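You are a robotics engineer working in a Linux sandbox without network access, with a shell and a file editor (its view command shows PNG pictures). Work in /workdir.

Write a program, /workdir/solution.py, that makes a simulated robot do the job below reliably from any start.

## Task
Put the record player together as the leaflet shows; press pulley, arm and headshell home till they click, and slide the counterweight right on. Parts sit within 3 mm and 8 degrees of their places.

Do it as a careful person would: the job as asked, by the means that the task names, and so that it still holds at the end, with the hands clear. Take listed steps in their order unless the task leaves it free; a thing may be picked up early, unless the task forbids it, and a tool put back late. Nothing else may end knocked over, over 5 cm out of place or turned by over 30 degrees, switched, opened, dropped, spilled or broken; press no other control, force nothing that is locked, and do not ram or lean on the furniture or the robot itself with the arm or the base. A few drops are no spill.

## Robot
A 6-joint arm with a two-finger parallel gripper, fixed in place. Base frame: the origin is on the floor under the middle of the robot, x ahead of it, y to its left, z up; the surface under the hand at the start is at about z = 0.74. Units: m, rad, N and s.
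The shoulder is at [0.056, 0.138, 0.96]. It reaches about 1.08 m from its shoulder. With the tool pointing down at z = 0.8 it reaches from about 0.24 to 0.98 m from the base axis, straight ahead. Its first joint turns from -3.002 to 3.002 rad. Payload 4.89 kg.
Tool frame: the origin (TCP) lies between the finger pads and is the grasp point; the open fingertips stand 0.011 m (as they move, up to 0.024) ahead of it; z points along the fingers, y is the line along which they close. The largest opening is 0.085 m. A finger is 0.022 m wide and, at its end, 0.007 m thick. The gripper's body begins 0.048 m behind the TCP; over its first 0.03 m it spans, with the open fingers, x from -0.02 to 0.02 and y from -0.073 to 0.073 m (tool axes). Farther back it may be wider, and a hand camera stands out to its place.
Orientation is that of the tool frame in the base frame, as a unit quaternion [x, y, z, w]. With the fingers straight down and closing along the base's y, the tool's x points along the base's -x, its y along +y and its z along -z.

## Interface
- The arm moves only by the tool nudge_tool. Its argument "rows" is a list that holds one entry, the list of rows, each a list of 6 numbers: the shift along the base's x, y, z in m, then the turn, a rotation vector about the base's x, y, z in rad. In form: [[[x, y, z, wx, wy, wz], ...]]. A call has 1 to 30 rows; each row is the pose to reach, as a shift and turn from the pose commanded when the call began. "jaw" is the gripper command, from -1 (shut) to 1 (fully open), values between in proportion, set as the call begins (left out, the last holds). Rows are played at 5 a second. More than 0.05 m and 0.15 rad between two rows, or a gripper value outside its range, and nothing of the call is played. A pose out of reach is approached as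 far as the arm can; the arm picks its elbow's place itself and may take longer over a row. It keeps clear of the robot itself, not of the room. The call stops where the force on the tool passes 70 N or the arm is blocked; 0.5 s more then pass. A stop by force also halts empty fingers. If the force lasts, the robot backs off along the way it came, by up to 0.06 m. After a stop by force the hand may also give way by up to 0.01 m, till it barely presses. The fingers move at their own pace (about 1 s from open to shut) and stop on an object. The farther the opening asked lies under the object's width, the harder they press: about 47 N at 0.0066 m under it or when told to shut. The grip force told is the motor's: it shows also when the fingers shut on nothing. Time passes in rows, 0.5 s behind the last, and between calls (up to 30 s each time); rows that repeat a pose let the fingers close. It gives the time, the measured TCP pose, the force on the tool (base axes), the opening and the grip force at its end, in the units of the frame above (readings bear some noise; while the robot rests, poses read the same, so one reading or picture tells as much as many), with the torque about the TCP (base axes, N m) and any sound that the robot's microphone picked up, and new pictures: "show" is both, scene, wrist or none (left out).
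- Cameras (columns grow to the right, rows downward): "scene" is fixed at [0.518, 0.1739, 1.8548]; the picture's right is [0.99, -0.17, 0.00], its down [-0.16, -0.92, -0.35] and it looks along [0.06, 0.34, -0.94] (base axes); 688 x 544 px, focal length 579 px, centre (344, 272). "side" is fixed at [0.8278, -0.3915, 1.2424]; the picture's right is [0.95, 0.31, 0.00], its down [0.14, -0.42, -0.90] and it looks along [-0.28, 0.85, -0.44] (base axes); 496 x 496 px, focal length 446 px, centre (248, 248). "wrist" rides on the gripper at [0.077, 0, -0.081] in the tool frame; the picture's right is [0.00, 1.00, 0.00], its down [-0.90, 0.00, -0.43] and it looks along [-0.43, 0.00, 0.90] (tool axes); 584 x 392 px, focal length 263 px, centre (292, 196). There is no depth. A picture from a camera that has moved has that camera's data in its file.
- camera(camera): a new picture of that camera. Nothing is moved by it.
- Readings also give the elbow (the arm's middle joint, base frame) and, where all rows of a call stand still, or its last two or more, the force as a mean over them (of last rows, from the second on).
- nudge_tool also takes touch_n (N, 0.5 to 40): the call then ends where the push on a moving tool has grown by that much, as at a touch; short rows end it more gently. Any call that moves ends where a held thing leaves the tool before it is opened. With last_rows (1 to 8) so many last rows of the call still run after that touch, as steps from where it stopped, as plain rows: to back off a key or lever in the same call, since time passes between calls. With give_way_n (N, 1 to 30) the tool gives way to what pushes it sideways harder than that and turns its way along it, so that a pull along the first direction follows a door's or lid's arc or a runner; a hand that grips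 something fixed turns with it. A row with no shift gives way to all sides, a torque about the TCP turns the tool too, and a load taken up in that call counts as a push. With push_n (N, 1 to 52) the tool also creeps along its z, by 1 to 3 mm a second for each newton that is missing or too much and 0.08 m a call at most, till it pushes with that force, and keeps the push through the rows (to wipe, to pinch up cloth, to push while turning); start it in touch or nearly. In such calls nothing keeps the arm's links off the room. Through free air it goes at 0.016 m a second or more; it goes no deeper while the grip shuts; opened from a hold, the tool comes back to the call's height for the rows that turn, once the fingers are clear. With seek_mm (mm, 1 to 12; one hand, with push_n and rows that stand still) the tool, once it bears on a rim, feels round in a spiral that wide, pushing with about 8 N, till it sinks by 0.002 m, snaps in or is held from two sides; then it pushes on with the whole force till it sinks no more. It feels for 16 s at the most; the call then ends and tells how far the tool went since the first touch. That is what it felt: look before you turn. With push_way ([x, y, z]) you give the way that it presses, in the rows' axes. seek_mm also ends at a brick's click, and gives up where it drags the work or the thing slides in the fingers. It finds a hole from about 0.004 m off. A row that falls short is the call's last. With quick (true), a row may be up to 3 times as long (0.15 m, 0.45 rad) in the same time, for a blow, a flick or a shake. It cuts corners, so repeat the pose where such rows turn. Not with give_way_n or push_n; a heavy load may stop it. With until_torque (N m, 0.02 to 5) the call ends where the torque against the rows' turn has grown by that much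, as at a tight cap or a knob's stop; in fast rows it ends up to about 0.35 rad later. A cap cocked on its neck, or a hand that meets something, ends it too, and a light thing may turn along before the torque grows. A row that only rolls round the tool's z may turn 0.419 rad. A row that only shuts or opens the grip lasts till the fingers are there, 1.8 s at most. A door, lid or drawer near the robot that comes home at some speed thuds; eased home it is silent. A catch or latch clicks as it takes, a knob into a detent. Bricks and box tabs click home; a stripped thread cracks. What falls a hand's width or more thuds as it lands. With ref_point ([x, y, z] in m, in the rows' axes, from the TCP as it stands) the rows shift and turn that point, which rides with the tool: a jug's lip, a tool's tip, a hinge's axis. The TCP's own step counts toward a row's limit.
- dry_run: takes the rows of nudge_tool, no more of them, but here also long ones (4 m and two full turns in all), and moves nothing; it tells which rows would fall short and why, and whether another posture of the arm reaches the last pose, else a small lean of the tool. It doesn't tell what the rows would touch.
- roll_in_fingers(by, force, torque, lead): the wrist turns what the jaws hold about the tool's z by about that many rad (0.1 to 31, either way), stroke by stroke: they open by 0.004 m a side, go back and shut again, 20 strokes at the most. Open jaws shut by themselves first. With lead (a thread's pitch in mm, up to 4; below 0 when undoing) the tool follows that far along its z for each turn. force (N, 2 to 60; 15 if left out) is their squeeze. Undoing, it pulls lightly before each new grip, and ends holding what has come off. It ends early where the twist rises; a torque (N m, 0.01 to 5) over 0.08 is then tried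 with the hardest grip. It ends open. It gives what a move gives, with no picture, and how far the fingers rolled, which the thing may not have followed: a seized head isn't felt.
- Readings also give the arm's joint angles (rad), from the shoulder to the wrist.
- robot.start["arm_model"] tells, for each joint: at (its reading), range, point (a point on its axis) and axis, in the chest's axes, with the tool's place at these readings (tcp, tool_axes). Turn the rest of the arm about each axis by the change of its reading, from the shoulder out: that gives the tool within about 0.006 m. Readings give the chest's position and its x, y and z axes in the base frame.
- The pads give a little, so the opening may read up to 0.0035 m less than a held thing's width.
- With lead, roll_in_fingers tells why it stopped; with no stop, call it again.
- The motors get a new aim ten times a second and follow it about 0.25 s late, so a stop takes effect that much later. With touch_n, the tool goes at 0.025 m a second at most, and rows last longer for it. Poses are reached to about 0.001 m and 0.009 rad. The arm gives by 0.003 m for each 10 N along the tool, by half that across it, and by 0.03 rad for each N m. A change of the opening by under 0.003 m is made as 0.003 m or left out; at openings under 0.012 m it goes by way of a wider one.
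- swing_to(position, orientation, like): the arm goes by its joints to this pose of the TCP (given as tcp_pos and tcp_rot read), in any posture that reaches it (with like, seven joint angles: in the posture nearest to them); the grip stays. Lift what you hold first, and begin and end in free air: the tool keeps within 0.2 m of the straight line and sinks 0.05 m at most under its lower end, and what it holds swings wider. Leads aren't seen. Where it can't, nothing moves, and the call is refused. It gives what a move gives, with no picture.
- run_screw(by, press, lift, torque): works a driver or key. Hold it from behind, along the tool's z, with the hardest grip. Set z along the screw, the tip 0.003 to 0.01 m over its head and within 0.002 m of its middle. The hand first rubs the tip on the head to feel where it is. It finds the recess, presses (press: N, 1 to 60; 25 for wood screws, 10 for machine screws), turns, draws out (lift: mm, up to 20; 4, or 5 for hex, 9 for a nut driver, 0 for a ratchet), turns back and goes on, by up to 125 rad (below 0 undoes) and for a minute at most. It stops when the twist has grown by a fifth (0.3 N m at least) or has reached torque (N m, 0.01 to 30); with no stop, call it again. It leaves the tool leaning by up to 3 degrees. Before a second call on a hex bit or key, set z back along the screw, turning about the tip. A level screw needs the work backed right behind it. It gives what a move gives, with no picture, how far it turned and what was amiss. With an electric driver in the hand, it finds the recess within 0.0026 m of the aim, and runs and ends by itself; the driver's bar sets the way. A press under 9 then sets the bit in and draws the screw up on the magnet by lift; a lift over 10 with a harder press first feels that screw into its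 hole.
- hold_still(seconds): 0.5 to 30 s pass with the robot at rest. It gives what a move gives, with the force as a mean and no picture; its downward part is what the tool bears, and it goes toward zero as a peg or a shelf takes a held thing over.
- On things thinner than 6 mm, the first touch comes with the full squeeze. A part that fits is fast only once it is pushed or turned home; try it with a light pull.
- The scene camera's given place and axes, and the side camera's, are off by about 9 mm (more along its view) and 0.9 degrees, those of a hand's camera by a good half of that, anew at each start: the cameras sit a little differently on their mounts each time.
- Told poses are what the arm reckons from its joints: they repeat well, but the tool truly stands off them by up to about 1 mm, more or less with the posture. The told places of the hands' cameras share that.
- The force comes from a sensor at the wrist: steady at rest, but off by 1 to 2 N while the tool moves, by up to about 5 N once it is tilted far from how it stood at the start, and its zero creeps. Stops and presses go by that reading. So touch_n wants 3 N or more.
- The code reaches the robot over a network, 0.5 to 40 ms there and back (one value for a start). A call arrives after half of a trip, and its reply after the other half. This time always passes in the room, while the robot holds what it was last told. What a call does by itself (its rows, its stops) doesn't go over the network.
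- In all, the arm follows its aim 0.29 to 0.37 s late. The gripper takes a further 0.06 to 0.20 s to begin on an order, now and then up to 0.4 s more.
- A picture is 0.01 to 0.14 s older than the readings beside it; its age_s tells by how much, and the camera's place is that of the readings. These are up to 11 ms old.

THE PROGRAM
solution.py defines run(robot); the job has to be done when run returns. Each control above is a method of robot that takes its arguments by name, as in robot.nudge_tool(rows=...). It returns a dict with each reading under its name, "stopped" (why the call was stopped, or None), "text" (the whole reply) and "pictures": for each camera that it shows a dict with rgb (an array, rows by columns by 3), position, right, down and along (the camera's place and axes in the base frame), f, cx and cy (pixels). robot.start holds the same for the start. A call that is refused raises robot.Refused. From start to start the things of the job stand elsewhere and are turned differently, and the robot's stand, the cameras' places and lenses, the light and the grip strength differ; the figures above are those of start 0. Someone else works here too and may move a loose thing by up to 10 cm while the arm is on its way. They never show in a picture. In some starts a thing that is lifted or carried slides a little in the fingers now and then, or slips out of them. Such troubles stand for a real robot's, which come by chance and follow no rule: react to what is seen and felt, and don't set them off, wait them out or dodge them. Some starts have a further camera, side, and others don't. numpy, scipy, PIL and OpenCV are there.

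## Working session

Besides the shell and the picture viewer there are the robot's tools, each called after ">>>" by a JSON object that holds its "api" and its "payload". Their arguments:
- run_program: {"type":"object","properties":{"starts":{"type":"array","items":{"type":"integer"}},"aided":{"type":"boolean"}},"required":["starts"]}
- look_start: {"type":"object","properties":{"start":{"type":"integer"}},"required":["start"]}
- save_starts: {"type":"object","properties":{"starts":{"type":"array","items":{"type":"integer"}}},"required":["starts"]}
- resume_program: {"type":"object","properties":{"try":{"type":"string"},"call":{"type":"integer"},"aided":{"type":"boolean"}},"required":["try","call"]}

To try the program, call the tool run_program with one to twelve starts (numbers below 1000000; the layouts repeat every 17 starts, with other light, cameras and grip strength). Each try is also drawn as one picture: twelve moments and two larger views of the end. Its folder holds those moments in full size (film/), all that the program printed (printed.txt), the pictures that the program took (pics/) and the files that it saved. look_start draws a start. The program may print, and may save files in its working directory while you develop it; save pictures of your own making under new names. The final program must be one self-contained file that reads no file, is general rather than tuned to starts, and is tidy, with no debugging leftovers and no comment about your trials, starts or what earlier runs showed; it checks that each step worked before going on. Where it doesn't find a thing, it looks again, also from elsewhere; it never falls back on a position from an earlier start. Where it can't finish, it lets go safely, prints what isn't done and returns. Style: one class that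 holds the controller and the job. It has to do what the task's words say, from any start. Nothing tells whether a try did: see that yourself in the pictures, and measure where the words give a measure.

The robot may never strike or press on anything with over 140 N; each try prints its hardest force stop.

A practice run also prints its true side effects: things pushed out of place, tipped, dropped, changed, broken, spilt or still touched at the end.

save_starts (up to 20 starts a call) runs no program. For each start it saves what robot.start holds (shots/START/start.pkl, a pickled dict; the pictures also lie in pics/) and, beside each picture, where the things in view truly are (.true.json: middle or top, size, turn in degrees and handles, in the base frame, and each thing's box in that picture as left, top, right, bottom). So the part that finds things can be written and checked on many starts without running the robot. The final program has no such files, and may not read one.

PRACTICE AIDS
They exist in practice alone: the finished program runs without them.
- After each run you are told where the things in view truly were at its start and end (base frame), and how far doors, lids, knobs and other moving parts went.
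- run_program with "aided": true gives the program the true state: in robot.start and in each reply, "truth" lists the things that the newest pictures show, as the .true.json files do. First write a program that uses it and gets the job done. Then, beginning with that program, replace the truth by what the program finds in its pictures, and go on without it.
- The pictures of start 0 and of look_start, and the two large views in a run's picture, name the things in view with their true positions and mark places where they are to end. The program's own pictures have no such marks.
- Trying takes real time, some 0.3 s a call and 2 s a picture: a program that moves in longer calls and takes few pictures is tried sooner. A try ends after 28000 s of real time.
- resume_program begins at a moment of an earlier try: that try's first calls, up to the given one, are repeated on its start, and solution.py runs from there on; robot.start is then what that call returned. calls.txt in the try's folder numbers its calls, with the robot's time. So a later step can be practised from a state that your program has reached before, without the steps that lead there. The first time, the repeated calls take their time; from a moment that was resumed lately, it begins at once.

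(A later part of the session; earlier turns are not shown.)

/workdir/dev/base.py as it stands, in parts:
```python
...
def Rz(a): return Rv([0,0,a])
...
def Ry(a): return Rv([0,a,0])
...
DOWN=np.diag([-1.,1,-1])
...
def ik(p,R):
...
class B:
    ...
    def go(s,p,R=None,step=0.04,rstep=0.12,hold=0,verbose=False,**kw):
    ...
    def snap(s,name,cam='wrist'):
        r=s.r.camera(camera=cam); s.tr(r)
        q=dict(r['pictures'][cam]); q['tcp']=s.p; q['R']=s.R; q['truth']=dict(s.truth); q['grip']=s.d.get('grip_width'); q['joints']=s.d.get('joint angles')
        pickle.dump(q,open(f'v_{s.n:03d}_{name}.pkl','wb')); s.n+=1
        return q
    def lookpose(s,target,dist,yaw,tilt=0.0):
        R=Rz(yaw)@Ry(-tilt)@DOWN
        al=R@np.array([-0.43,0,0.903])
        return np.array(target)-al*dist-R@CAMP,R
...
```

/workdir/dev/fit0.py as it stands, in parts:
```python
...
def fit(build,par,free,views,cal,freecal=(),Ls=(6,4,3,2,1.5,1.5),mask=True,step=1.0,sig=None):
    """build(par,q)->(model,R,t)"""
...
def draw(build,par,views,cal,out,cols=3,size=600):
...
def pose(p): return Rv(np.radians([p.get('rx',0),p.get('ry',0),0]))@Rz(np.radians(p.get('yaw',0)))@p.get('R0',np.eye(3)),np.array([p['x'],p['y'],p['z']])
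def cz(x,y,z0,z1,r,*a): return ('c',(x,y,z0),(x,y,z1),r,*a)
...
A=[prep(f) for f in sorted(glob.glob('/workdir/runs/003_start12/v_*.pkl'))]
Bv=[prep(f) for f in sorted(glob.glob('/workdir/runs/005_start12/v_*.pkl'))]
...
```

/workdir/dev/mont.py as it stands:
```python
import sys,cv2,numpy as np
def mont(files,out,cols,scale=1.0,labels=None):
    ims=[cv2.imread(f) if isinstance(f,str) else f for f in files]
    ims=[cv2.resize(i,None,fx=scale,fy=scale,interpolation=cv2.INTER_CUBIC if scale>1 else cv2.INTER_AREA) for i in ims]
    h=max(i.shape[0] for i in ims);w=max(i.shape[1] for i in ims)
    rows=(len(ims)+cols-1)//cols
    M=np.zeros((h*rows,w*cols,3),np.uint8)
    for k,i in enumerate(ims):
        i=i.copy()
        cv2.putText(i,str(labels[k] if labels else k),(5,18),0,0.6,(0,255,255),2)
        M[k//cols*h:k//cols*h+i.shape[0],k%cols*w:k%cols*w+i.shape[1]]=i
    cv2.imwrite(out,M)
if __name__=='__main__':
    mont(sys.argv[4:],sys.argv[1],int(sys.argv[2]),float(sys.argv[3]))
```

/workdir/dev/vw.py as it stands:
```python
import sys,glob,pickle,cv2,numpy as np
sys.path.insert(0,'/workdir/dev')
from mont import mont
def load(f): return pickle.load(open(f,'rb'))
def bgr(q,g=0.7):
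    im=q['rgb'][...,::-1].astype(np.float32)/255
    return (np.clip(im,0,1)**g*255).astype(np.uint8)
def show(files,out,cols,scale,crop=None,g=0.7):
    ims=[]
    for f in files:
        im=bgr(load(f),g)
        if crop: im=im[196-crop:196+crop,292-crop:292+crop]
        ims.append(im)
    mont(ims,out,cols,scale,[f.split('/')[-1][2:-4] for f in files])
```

```bash
cd /workdir
cat > dev/e3.py <<'E'
def run(robot):
    b=B(robot); T=b.truth
    for az in np.radians([-60,-30,0,30,60,90]):
        R=Rz(az)@Ry(0.2)@DOWN; p=np.array([0.06+0.64*np.cos(az),0.64*np.sin(az),1.13])
        b.go(p,R,hold=2); b.snap('survey')
    def azim(c): return np.arctan2(c[1],c[0]-0.06)
    c=np.array(T['walnut plinth']['centre']);c[2]=0.79; az=azim(c)
    for yaw,tilt,d in ((0,-0.2,0.27),(1.4,0.1,0.25),(2.6,-0.1,0.22),(-2.6,0.2,0.25),(-1.4,0,0.2),(0,0.3,0.22)):
        p,R=b.lookpose(c,d,az+yaw,tilt); b.go([*p[:2],max(p[2],b.p[2])],R) if yaw==0 else None; b.go(p,R,hold=2); b.snap('cal')
    for name in ['cork mat','spoked platter','motor pulley','idler wheel','headshell','counterweight','spindle weight','spindle hub','pickup arm']:
        if name not in T: print('missing',name); continue
        c=np.array(T[name]['centre']); az=azim(c); R=Rz(az)@DOWN
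        h=0.13 if name in('cork mat','spoked platter','pickup arm') else 0.075
        for k,d in enumerate(([0,0,h],[0.05,0.06,h+0.03])):
            p=c+Rz(az)@d
            while ik(p+[0,0,0.02],R) is None or ik(p+[0,0,0.02],R)[2]<0.2: p=p-Rz(az)@[0.01,0,0]
            if k==0:
                z=max(b.p[2],0.92); b.go([*b.p[:2],z]); b.go([*p[:2],z],R)
            b.go(p,R,hold=2); b.snap(name.replace(' ','-'))
    b.go(b.p+[-0.05,0,0.05])
E
cat dev/base.py dev/e3.py > solution.py
```

```text
(no output)
```

>>> {"api": "run_program", "payload": {"starts": [0,5,10,11], "aided": true}}

```text
start 0: the program ran to its end; ended at 109 s after 81 calls; force stops 0; side effects: none; picture: runs/006_start0/film.png
truly, at the start (base frame, m): walnut plinth middle [0.431, 0.409, 0.793], turned 29.0 degrees; spoked platter middle [0.3, 0.721, 0.775], turned -32.0 degrees; cork mat middle [0.415, 0.904, 0.771], turned -32.0 degrees; spindle hub middle [0.679, 0.576, 0.767], turned 86.0 degrees; idler wheel middle [0.675, 0.308, 0.763], turned -45.0 degrees; spindle weight middle [0.891, 0.414, 0.762], turned 151.0 degrees; counterweight middle [0.838, 0.364, 0.766], turned -45.0 degrees; motor pulley middle [0.558, 0.175, 0.747], turned 70.0 degrees; pickup arm middle [0.855, 0.191, 0.752], turned -22.0 degrees; headshell middle [0.732, 0.248, 0.759], turned -45.0 degrees
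truly, at the end (base frame, m): walnut plinth middle [0.431, 0.409, 0.793], turned 29.0 degrees; spoked platter middle [0.3, 0.721, 0.775], turned -32.0 degrees; cork mat middle [0.415, 0.904, 0.771], turned -32.0 degrees; spindle hub middle [0.679, 0.576, 0.767], turned 86.0 degrees; idler wheel middle [0.675, 0.308, 0.763], turned -45.0 degrees; spindle weight middle [0.891, 0.414, 0.762], turned 151.0 degrees; counterweight middle [0.838, 0.364, 0.766], turned -45.0 degrees; motor pulley middle [0.558, 0.175, 0.747], turned 70.0 degrees; pickup arm middle [0.855, 0.191, 0.752], turned -22.0 degrees; headshell middle [0.732, 0.248, 0.759], turned -45.0 degrees; parts board middle [0.767, 0.293, 0.762], turned -45.0 degrees
UNREACHABLE [0.8486 0.4348 0.92  ]
UNREACHABLE [0.8731 0.4051 0.92  ]

start 5: the program ran to its end; ended at 111 s after 84 calls; force stops 0; side effects: none; picture: runs/006_start5/film.png
truly, at the start (base frame, m): walnut plinth middle [0.43, 0.436, 0.793], turned -121.0 degrees; spoked platter middle [0.115, 0.648, 0.775], turned -43.0 degrees; cork mat middle [0.263, 0.805, 0.771], turned -43.0 degrees; spindle hub middle [0.723, 0.326, 0.777], turned 138.0 degrees; idler wheel middle [0.623, 0.281, 0.763], turned -55.0 degrees; spindle weight middle [0.688, 0.522, 0.757], turned -87.0 degrees; counterweight middle [0.793, 0.307, 0.766], turned -55.0 degrees; motor pulley middle [0.549, 0.307, 0.747], turned -75.0 degrees; pickup arm middle [0.809, 0.176, 0.754], turned -31.0 degrees; headshell middle [0.668, 0.212, 0.759], turned -55.0 degrees
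truly, at the end (base frame, m): walnut plinth middle [0.43, 0.436, 0.793], turned -121.0 degrees; spoked platter middle [0.115, 0.648, 0.775], turned -43.0 degrees; cork mat middle [0.263, 0.805, 0.771], turned -43.0 degrees; spindle hub middle [0.723, 0.326, 0.777], turned 138.0 degrees; idler wheel middle [0.623, 0.281, 0.763], turned -55.0 degrees; spindle weight middle [0.688, 0.522, 0.757], turned -87.0 degrees; counterweight middle [0.793, 0.307, 0.766], turned -55.0 degrees; motor pulley middle [0.549, 0.307, 0.747], turned -75.0 degrees; pickup arm middle [0.809, 0.176, 0.754], turned -31.0 degrees; headshell middle [0.668, 0.212, 0.759], turned -55.0 degrees; parts board middle [0.711, 0.25, 0.762], turned -55.0 degrees; record player leaflet middle [0.799, 0.642, 0.873], turned -42.0 degrees

start 10: the program ran to its end; ended at 114 s after 84 calls; force stops 0; side effects: none; picture: runs/006_start10/film.png
truly, at the start (base frame, m): walnut plinth middle [0.463, 0.424, 0.793], turned -132.0 degrees; spoked platter middle [0.217, 0.606, 0.775], turned -29.0 degrees; cork mat middle [0.321, 0.796, 0.771], turned -29.0 degrees; spindle hub middle [0.641, 0.058, 0.777], turned -169.0 degrees; idler wheel middle [0.595, 0.184, 0.763], turned -35.0 degrees; spindle weight middle [0.729, 0.492, 0.757], turned 57.0 degrees; counterweight middle [0.745, 0.268, 0.766], turned -35.0 degrees; motor pulley middle [0.512, 0.159, 0.747], turned 55.0 degrees; pickup arm middle [0.774, 0.232, 0.76], turned 56.0 degrees; headshell middle [0.661, 0.136, 0.759], turned -35.0 degrees; parts board middle [0.688, 0.186, 0.762], turned -35.0 degrees
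truly, at the end (base frame, m): walnut plinth middle [0.463, 0.424, 0.793], turned -132.0 degrees; spoked platter middle [0.217, 0.606, 0.775], turned -29.0 degrees; cork mat middle [0.321, 0.796, 0.771], turned -29.0 degrees; spindle hub middle [0.641, 0.058, 0.777], turned -169.0 degrees; idler wheel middle [0.595, 0.184, 0.763], turned -35.0 degrees; spindle weight middle [0.729, 0.492, 0.757], turned 57.0 degrees; counterweight middle [0.745, 0.268, 0.766], turned -35.0 degrees; motor pulley middle [0.512, 0.159, 0.747], turned 55.0 degrees; pickup arm middle [0.774, 0.232, 0.76], turned 56.0 degrees; headshell middle [0.661, 0.136, 0.759], turned -35.0 degrees; parts board middle [0.688, 0.186, 0.762], turned -35.0 degrees

start 11: the program ran to its end; ended at 115 s after 84 calls; force stops 0; side effects: none; picture: runs/006_start11/film.png
truly, at the start (base frame, m): walnut plinth middle [0.626, -0.136, 0.793], turned 7.0 degrees; spoked platter middle [0.523, 0.255, 0.775], turned -101.0 degrees; cork mat middle [0.735, 0.213, 0.771], turned -101.0 degrees; spindle hub middle [0.432, -0.306, 0.767], turned -179.0 degrees; idler wheel middle [0.614, -0.368, 0.763], turned -92.0 degrees; spindle weight middle [0.724, -0.385, 0.767], turned -106.0 degrees; counterweight middle [0.766, -0.447, 0.766], turned -92.0 degrees; motor pulley middle [0.482, -0.31, 0.747], turned 21.0 degrees; pickup arm middle [0.721, -0.624, 0.754], turned -48.0 degrees; headshell middle [0.609, -0.449, 0.759], turned -92.0 degrees
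truly, at the end (base frame, m): walnut plinth middle [0.626, -0.136, 0.793], turned 7.0 degrees; spoked platter middle [0.523, 0.255, 0.775], turned -101.0 degrees; cork mat middle [0.735, 0.213, 0.771], turned -101.0 degrees; spindle hub middle [0.421, -0.221, 0.762], turned -177.0 degrees; idler wheel middle [0.614, -0.368, 0.763], turned -92.0 degrees; spindle weight middle [0.724, -0.385, 0.767], turned -106.0 degrees; counterweight middle [0.766, -0.447, 0.766], turned -92.0 degrees; motor pulley middle [0.482, -0.31, 0.747], turned 21.0 degrees; pickup arm middle [0.721, -0.624, 0.754], turned -48.0 degrees; headshell middle [0.609, -0.449, 0.759], turned -92.0 degrees; parts board middle [0.667, -0.444, 0.762], turned -92.0 degrees
```

```bash
cd /workdir; python3 - <<'E'
import sys; sys.path.insert(0,'/workdir/dev')
from vw import *
F=sorted(glob.glob('runs/006_start11/v_*.pkl'))
for f in F:
    t=load(f)['truth']['spindle hub']; print(f[-22:],t['centre'],t['tilt'],end=' | ')
G=sorted(glob.glob('runs/006_start0/v_*.pkl'));H=sorted(glob.glob('runs/006_start5/v_*.pkl'));I=sorted(glob.glob('runs/006_start10/v_*.pkl'))
show([F[0],F[1],F[26],G[2],G[3],G[4],H[16],H[28],I[16],I[28],I[26],G[28]],'dev/a.png',3,1.1,g=1)
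E
```

```text
art11/v_000_survey.pkl [0.432, -0.306, 0.767] 0 | art11/v_001_survey.pkl [0.432, -0.306, 0.767] 0 | art11/v_002_survey.pkl [0.432, -0.306, 0.767] 0 | art11/v_003_survey.pkl [0.432, -0.306, 0.767] 0 | art11/v_004_survey.pkl [0.432, -0.306, 0.767] 0 | art11/v_005_survey.pkl [0.432, -0.306, 0.767] 0 | _start11/v_006_cal.pkl [0.432, -0.306, 0.767] 0 | _start11/v_007_cal.pkl [0.432, -0.306, 0.767] 0 | _start11/v_008_cal.pkl [0.432, -0.306, 0.767] 0 | _start11/v_009_cal.pkl [0.432, -0.306, 0.767] 0 | _start11/v_010_cal.pkl [0.432, -0.306, 0.767] 0 | _start11/v_011_cal.pkl [0.432, -0.306, 0.767] 0 | t11/v_012_cork-mat.pkl [0.432, -0.306, 0.767] 0 | t11/v_013_cork-mat.pkl [0.432, -0.306, 0.767] 0 | 014_spoked-platter.pkl [0.432, -0.306, 0.767] 0 | 015_spoked-platter.pkl [0.432, -0.306, 0.767] 0 | v_016_motor-pulley.pkl [0.422, -0.226, 0.765] 39 | v_017_motor-pulley.pkl [0.421, -0.221, 0.762] 45 | /v_018_idler-wheel.pkl [0.421, -0.221, 0.762] 45 | /v_019_idler-wheel.pkl [0.421, -0.221, 0.762] 45 | 11/v_020_headshell.pkl [0.421, -0.221, 0.762] 45 | 11/v_021_headshell.pkl [0.421, -0.221, 0.762] 45 | _022_counterweight.pkl [0.421, -0.221, 0.762] 45 | _023_counterweight.pkl [0.421, -0.221, 0.762] 45 | 024_spindle-weight.pkl [0.421, -0.221, 0.762] 45 | 025_spindle-weight.pkl [0.421, -0.221, 0.762] 45 | /v_026_spindle-hub.pkl [0.421, -0.221, 0.762] 45 | /v_027_spindle-hub.pkl [0.421, -0.221, 0.762] 45 | 1/v_028_pickup-arm.pkl [0.421, -0.221, 0.762] 45 | 1/v_029_pickup-arm.pkl [0.421, -0.221, 0.762] 45 | 
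```

View /workdir/dev/a.png

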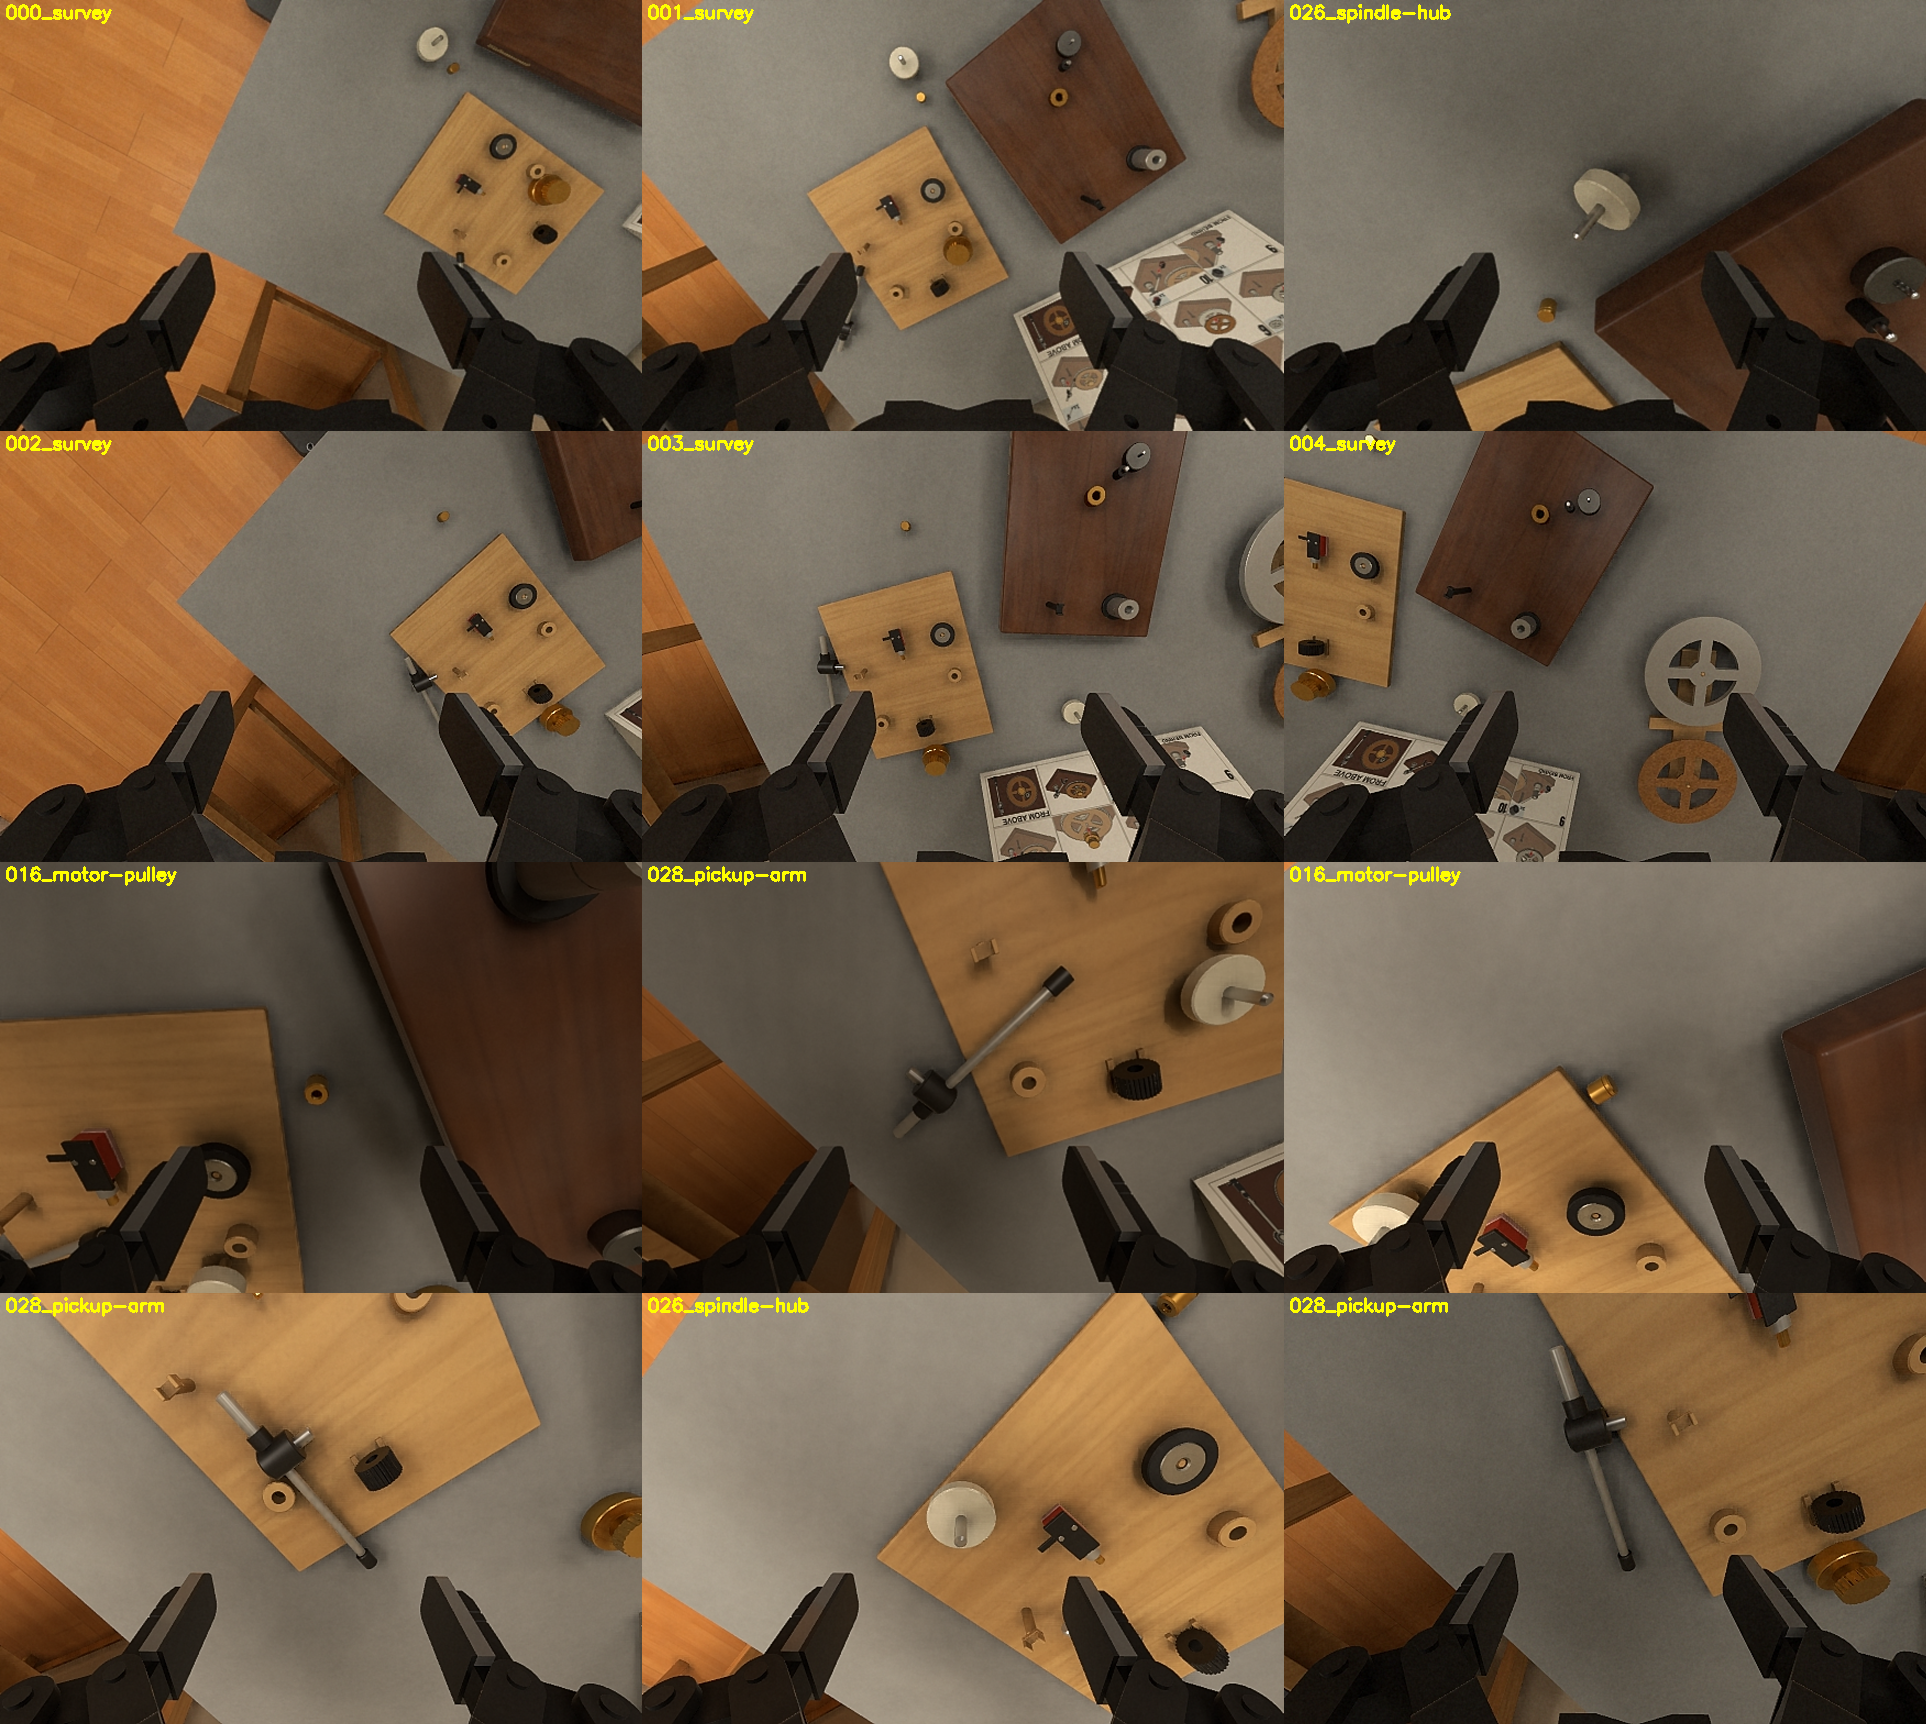

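```bash
cd /workdir/dev; cat > g3.py <<'E'
from fit0 import *
import sys
_,cal=pickle.load(open('pl.pkl','rb'))
def go(build,par,V,fixed=(),Ls=(7,5,4,3,2,2,1.5,1.5),step=.7,mask=True):
    for q in V: q['off']=np.zeros(3)
    p,_=fit(build,par,[k for k in par if k not in fixed and k!='R0'],V,cal,(),Ls=Ls,step=step,sig=.6,mask=mask); return p
import mont
def dr(build,p,V,name):
    draw(build,p,V,cal,name+'.png',len(V),400); return name+'.png'
out=[]
def pulley(p,q): return ([cz(0,0,0,p['h1'],p['r']),('o',(0,0,p['h']),Z,p['r2']),('o',(0,0,p['g']),Z,p['r'])],*pose(p))
V=A[12:15]+[Bv[18]]; p=go(pulley,dict(x=416,y=-201,z=740,r=7,h1=13,h=14.5,r2=5.8,g=10),V,['z']); out.append(dr(pulley,p,V,'t1'))
def idler(p,q): return ([cz(0,0,p['h0'],p['h'],p['r']),('o',(0,0,p['h2']),Z,p['r2']),('o',(0,0,p['h2']),Z,p['r3'])],*pose(p))
V=A[15:18]+[Bv[12]]; p=go(idler,dict(x=606,y=-276,z=759,r=20,h0=0,h=7.5,h2=8,r2=12.2,r3=3.2),V,['z']); out.append(dr(idler,p,V,'t2'))
def hub(p,q): return ([cz(0,0,0,p['h0'],p['r0']),cz(0,0,p['h0'],p['h1'],p['r']),cz(0,0,p['h1'],p['h'],p['r2'])],*pose(p))
V=A[30:33]+[Bv[17]]; p=go(hub,dict(x=776,y=-537,z=740,r0=5,h0=16,h1=28,r=21,h=53,r2=3.5),V,['z']); out.append(dr(hub,p,V,'t3'))
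def weight(p,q): return ([cz(0,0,0,p['h0'],p['r0']),cz(0,0,p['h0'],p['h1'],p['r1']),cz(0,0,p['h1'],p['h'],p['r'])],*pose(p))
V=A[26:30]; p=go(weight,dict(x=812.5,y=-251.5,z=749,rx=0,ry=20,r0=26,h0=14,h1=23,r1=11,h=34,r=18),V); out.append(dr(weight,p,V,'t4'))
mont.mont(out,'a.png',1)
E
python3 g3.py
```

```text
med res [0.133 0.136 0.096 0.259]
{'x': 416.61, 'y': -201.19, 'r': 6.99, 'h1': 12.97, 'h': 12.98, 'r2': 7.04, 'g': 10.95} 
med res [0.13  0.116 0.138 0.182]
{'x': 606.63, 'y': -276.26, 'r': 20.02, 'h0': -0.1, 'h': 6.32, 'h2': 6.68, 'r2': 12.59, 'r3': 1.89} 
med res [0.124 0.092 0.094 0.148]
{'x': 776.2, 'y': -537.47, 'r0': 5.08, 'h0': 16.21, 'h1': 26.38, 'r': 21.02, 'h': 51.92, 'r2': 3.47} 
med res [0.196 0.279 0.264 0.234]
{'x': 813.0, 'y': -252.34, 'z': 748.25, 'rx': -2.54, 'ry': 20.37, 'r0': 25.56, 'h0': 14.26, 'h1': 23.99, 'r1': 8.95, 'h': 33.93, 'r': 18.88} 
```

View /workdir/dev/a.png

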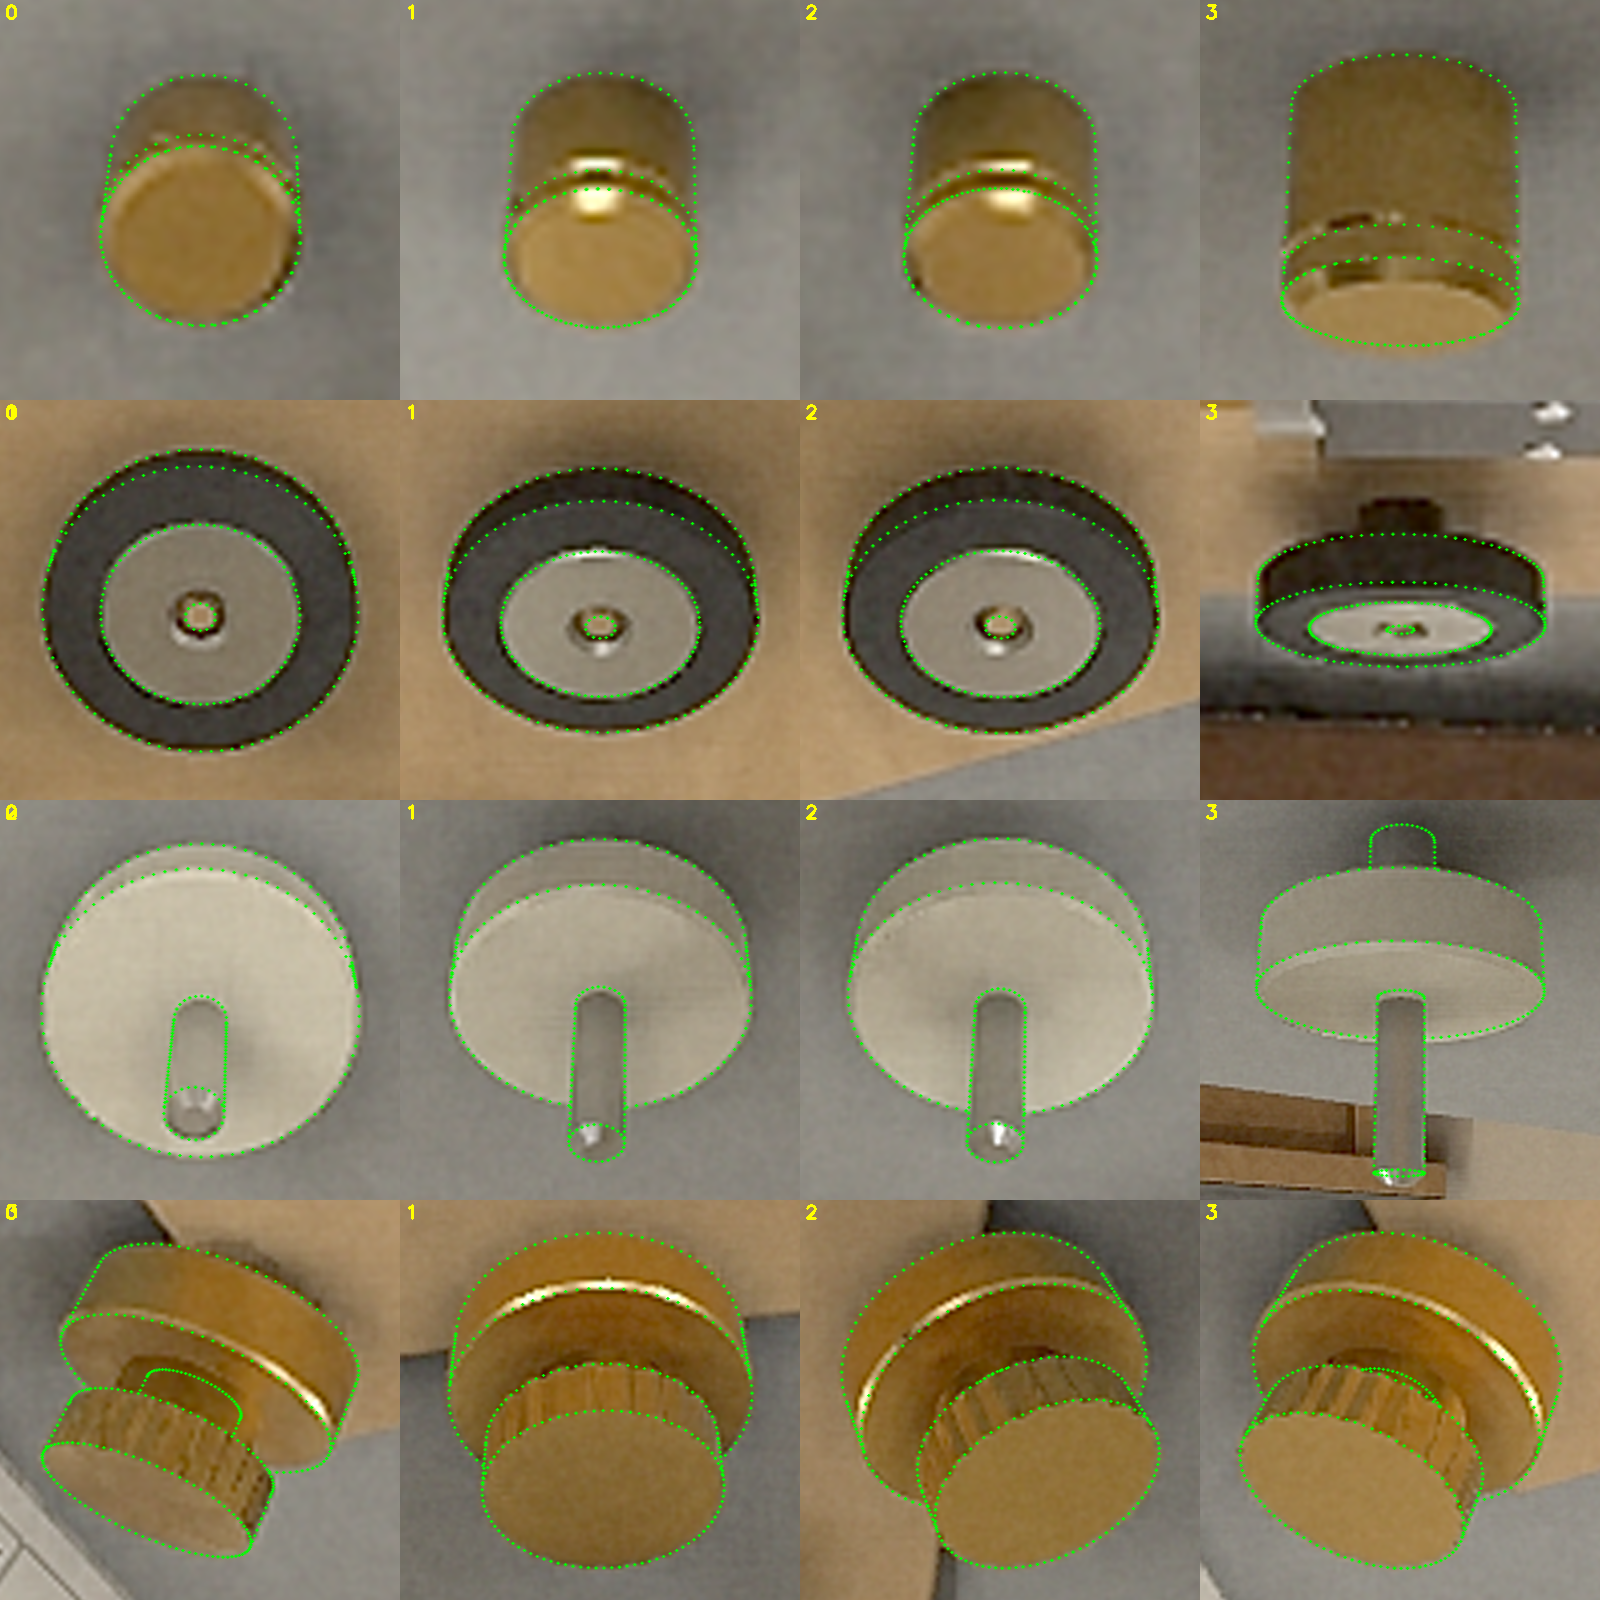

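```bash
cd /workdir/dev; cat > g4.py <<'E'
exec(open('g3.py').read().split('def pulley')[0])
def cw(p,q): return ([cy(0,0,-p['l'],p['l'],p['r']),('o',(0,-p['l'],0),Y,p['r2']),('o',(0,p['l'],0),Y,p['r2'])],*pose(p))
V=A[24:27]+[Bv[14]]; p=go(cw,dict(x=769,y=-331,z=766,yaw=-83,rx=0,l=9,r=14.7,r2=5.3),V,['rx']); out.append(dr(cw,p,V,'t1'))
# headshell: origin on plug axis at collar face, plug toward +y, top +z
def head(p,q): return ([cy(0,0,0,p['pl'],p['pr']),cy(0,0,p['cl'],0,p['cr']),('b',(-p['w'],p['y0'],p['z0']),(p['w'],p['y1'],p['z1'])),
  ('b',(-p['w2'],p['y2'],p['z2']),(p['w2'],p['y3'],p['z0'])),('b',(-p['w2'],p['y2'],p['z3']),(p['w2'],p['y3'],p['z2'])),('b',(p['w'],p['y4'],p['z4']),(p['w3'],p['y5'],p['z5'])),('o',(6,p['ys'],p['z1']+.5),Z,1.7),('o',(-6,p['ys'],p['z1']+.5),Z,1.7)],*pose(p))
V=A[18:21]+Bv[14:17]; p=go(head,dict(x=630,y=-348.5,z=763,yaw=-83,pl=10,pr=2.8,cl=-8,cr=5,w=9,y0=-44,y1=-7,z0=2,z1=4.5,w2=8,y2=-42,y3=-13,z2=-9,z3=-13,w3=22,y4=-33,y5=-28.5,z4=3,z5=4.5,ys=-29.5),V,Ls=(10,7,5,4,3,2,2,1.5,1.5),step=.5); out.append(dr(head,p,V[1:5],'t2'))
# arm: origin on pivot axis at tube height; tube toward -y
def arm(p,q): return ([cz(0,0,p['h0'],p['h1'],p['r']),('o',(0,0,p['h2']),Z,p['rc']),cy(0,0,p['s1'],-12,p['tr'],''),cy(0,0,p['s0'],p['s1'],p['sr']),('o',(0,p['s0'],0),Y,p['si']),cy(0,0,10,p['c1'],p['cr'],'b'),cy(0,0,p['c1'],p['e1'],p['er'])],*pose(p))
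V=A[21:24]+[A[25]]+Bv[11:13]; p=go(arm,dict(x=756,y=-408.2,z=779,yaw=-83,h0=-17,h1=11,h2=14,rc=8,r=13,s1=-117,s0=-132,tr=4.3,sr=7,si=3,c1=25,cr=8.5,e1=54,er=5),V,Ls=(12,10,7,5,4,3,2,2,1.5,1.5)); out.append(dr(arm,p,[V[i] for i in (1,3,4,5)],'t3'))
def disc(p,q):
    h=p['h'];m=[cz(0,0,0,h,p['r'])]; w=p['w']
    for k in range(4):
        R=Rz(k*np.pi/2)
        for r in (p['r1'],p['r2']):
            a=np.arcsin(w/r); m.append(('o',(0,0,h),Z,r,k*np.pi/2+a,(k+1)*np.pi/2-a))
        for s in(1,-1): m.append(('l',R@[np.sqrt(p['r1']**2-w*w),s*w,h],R@[np.sqrt(p['r2']**2-w*w),s*w,h]))
    return (m,*pose(p))
V=A[6:9]+A[10:12]; p=go(disc,dict(x=530,y=279,z=770,yaw=-92,h=10,r=95,r1=22,r2=58,w=10),V,['h'],step=1.5); dr(disc,p,V[:2],'t4')
V=A[9:12]; p=go(disc,dict(x=746,y=271,z=770,yaw=-92,h=3,r=91,r1=22,r2=58,w=10),V,['h'],step=1.5); dr(disc,p,V[:2],'t5')
cv2.imwrite('t4.png',np.hstack([cv2.imread('t4.png'),cv2.imread('t5.png')])); out.append('t4.png')
mont.mont(out,'a.png',1)
E
python3 g4.py
```

```text
med res [0.122 0.287 0.129 0.162]
{'x': 769.83, 'y': -331.58, 'z': 765.79, 'yaw': -82.85, 'l': 8.9, 'r': 14.87, 'r2': 5.03} 
med res [0.199 0.165 0.159 0.136 0.204 0.164]
{'x': 630.71, 'y': -348.71, 'z': 761.94, 'yaw': -82.92, 'pl': 9.15, 'pr': 2.97, 'cl': -7.15, 'cr': 5.55, 'w': 8.62, 'y0': -44.0, 'y1': -6.36, 'z0': 2.41, 'z1': 4.81, 'w2': 7.94, 'y2': -41.97, 'y3': -12.32, 'z2': -7.84, 'z3': -12.44, 'w3': 21.97, 'y4': -35.17, 'y5': -30.27, 'z4': 3.36, 'z5': 4.41, 'ys': -30.21} 
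med res [0.182 0.217 0.151 0.242 0.204 0.326]
{'x': 753.95, 'y': -409.07, 'z': 781.13, 'yaw': -82.95, 'h0': -16.95, 'h1': 9.33, 'h2': 11.76, 'rc': 8.1, 'r': 12.89, 's1': -115.23, 's0': -130.4, 'tr': 4.04, 'sr': 6.76, 'si': 4.24, 'c1': 24.23, 'cr': 8.03, 'e1': 56.12, 'er': 4.63} 
med res [0.085 0.091 0.08  0.078 0.071]
{'x': 530.9, 'y': 279.29, 'z': 769.73, 'yaw': -92.12, 'r': 94.57, 'r1': 22.12, 'r2': 57.81, 'w': 9.12} 
med res [0.112 0.091 0.098]
{'x': 746.94, 'y': 271.16, 'z': 768.37, 'yaw': -92.12, 'r': 91.29, 'r1': 22.19, 'r2': 58.24, 'w': 9.17} 
```

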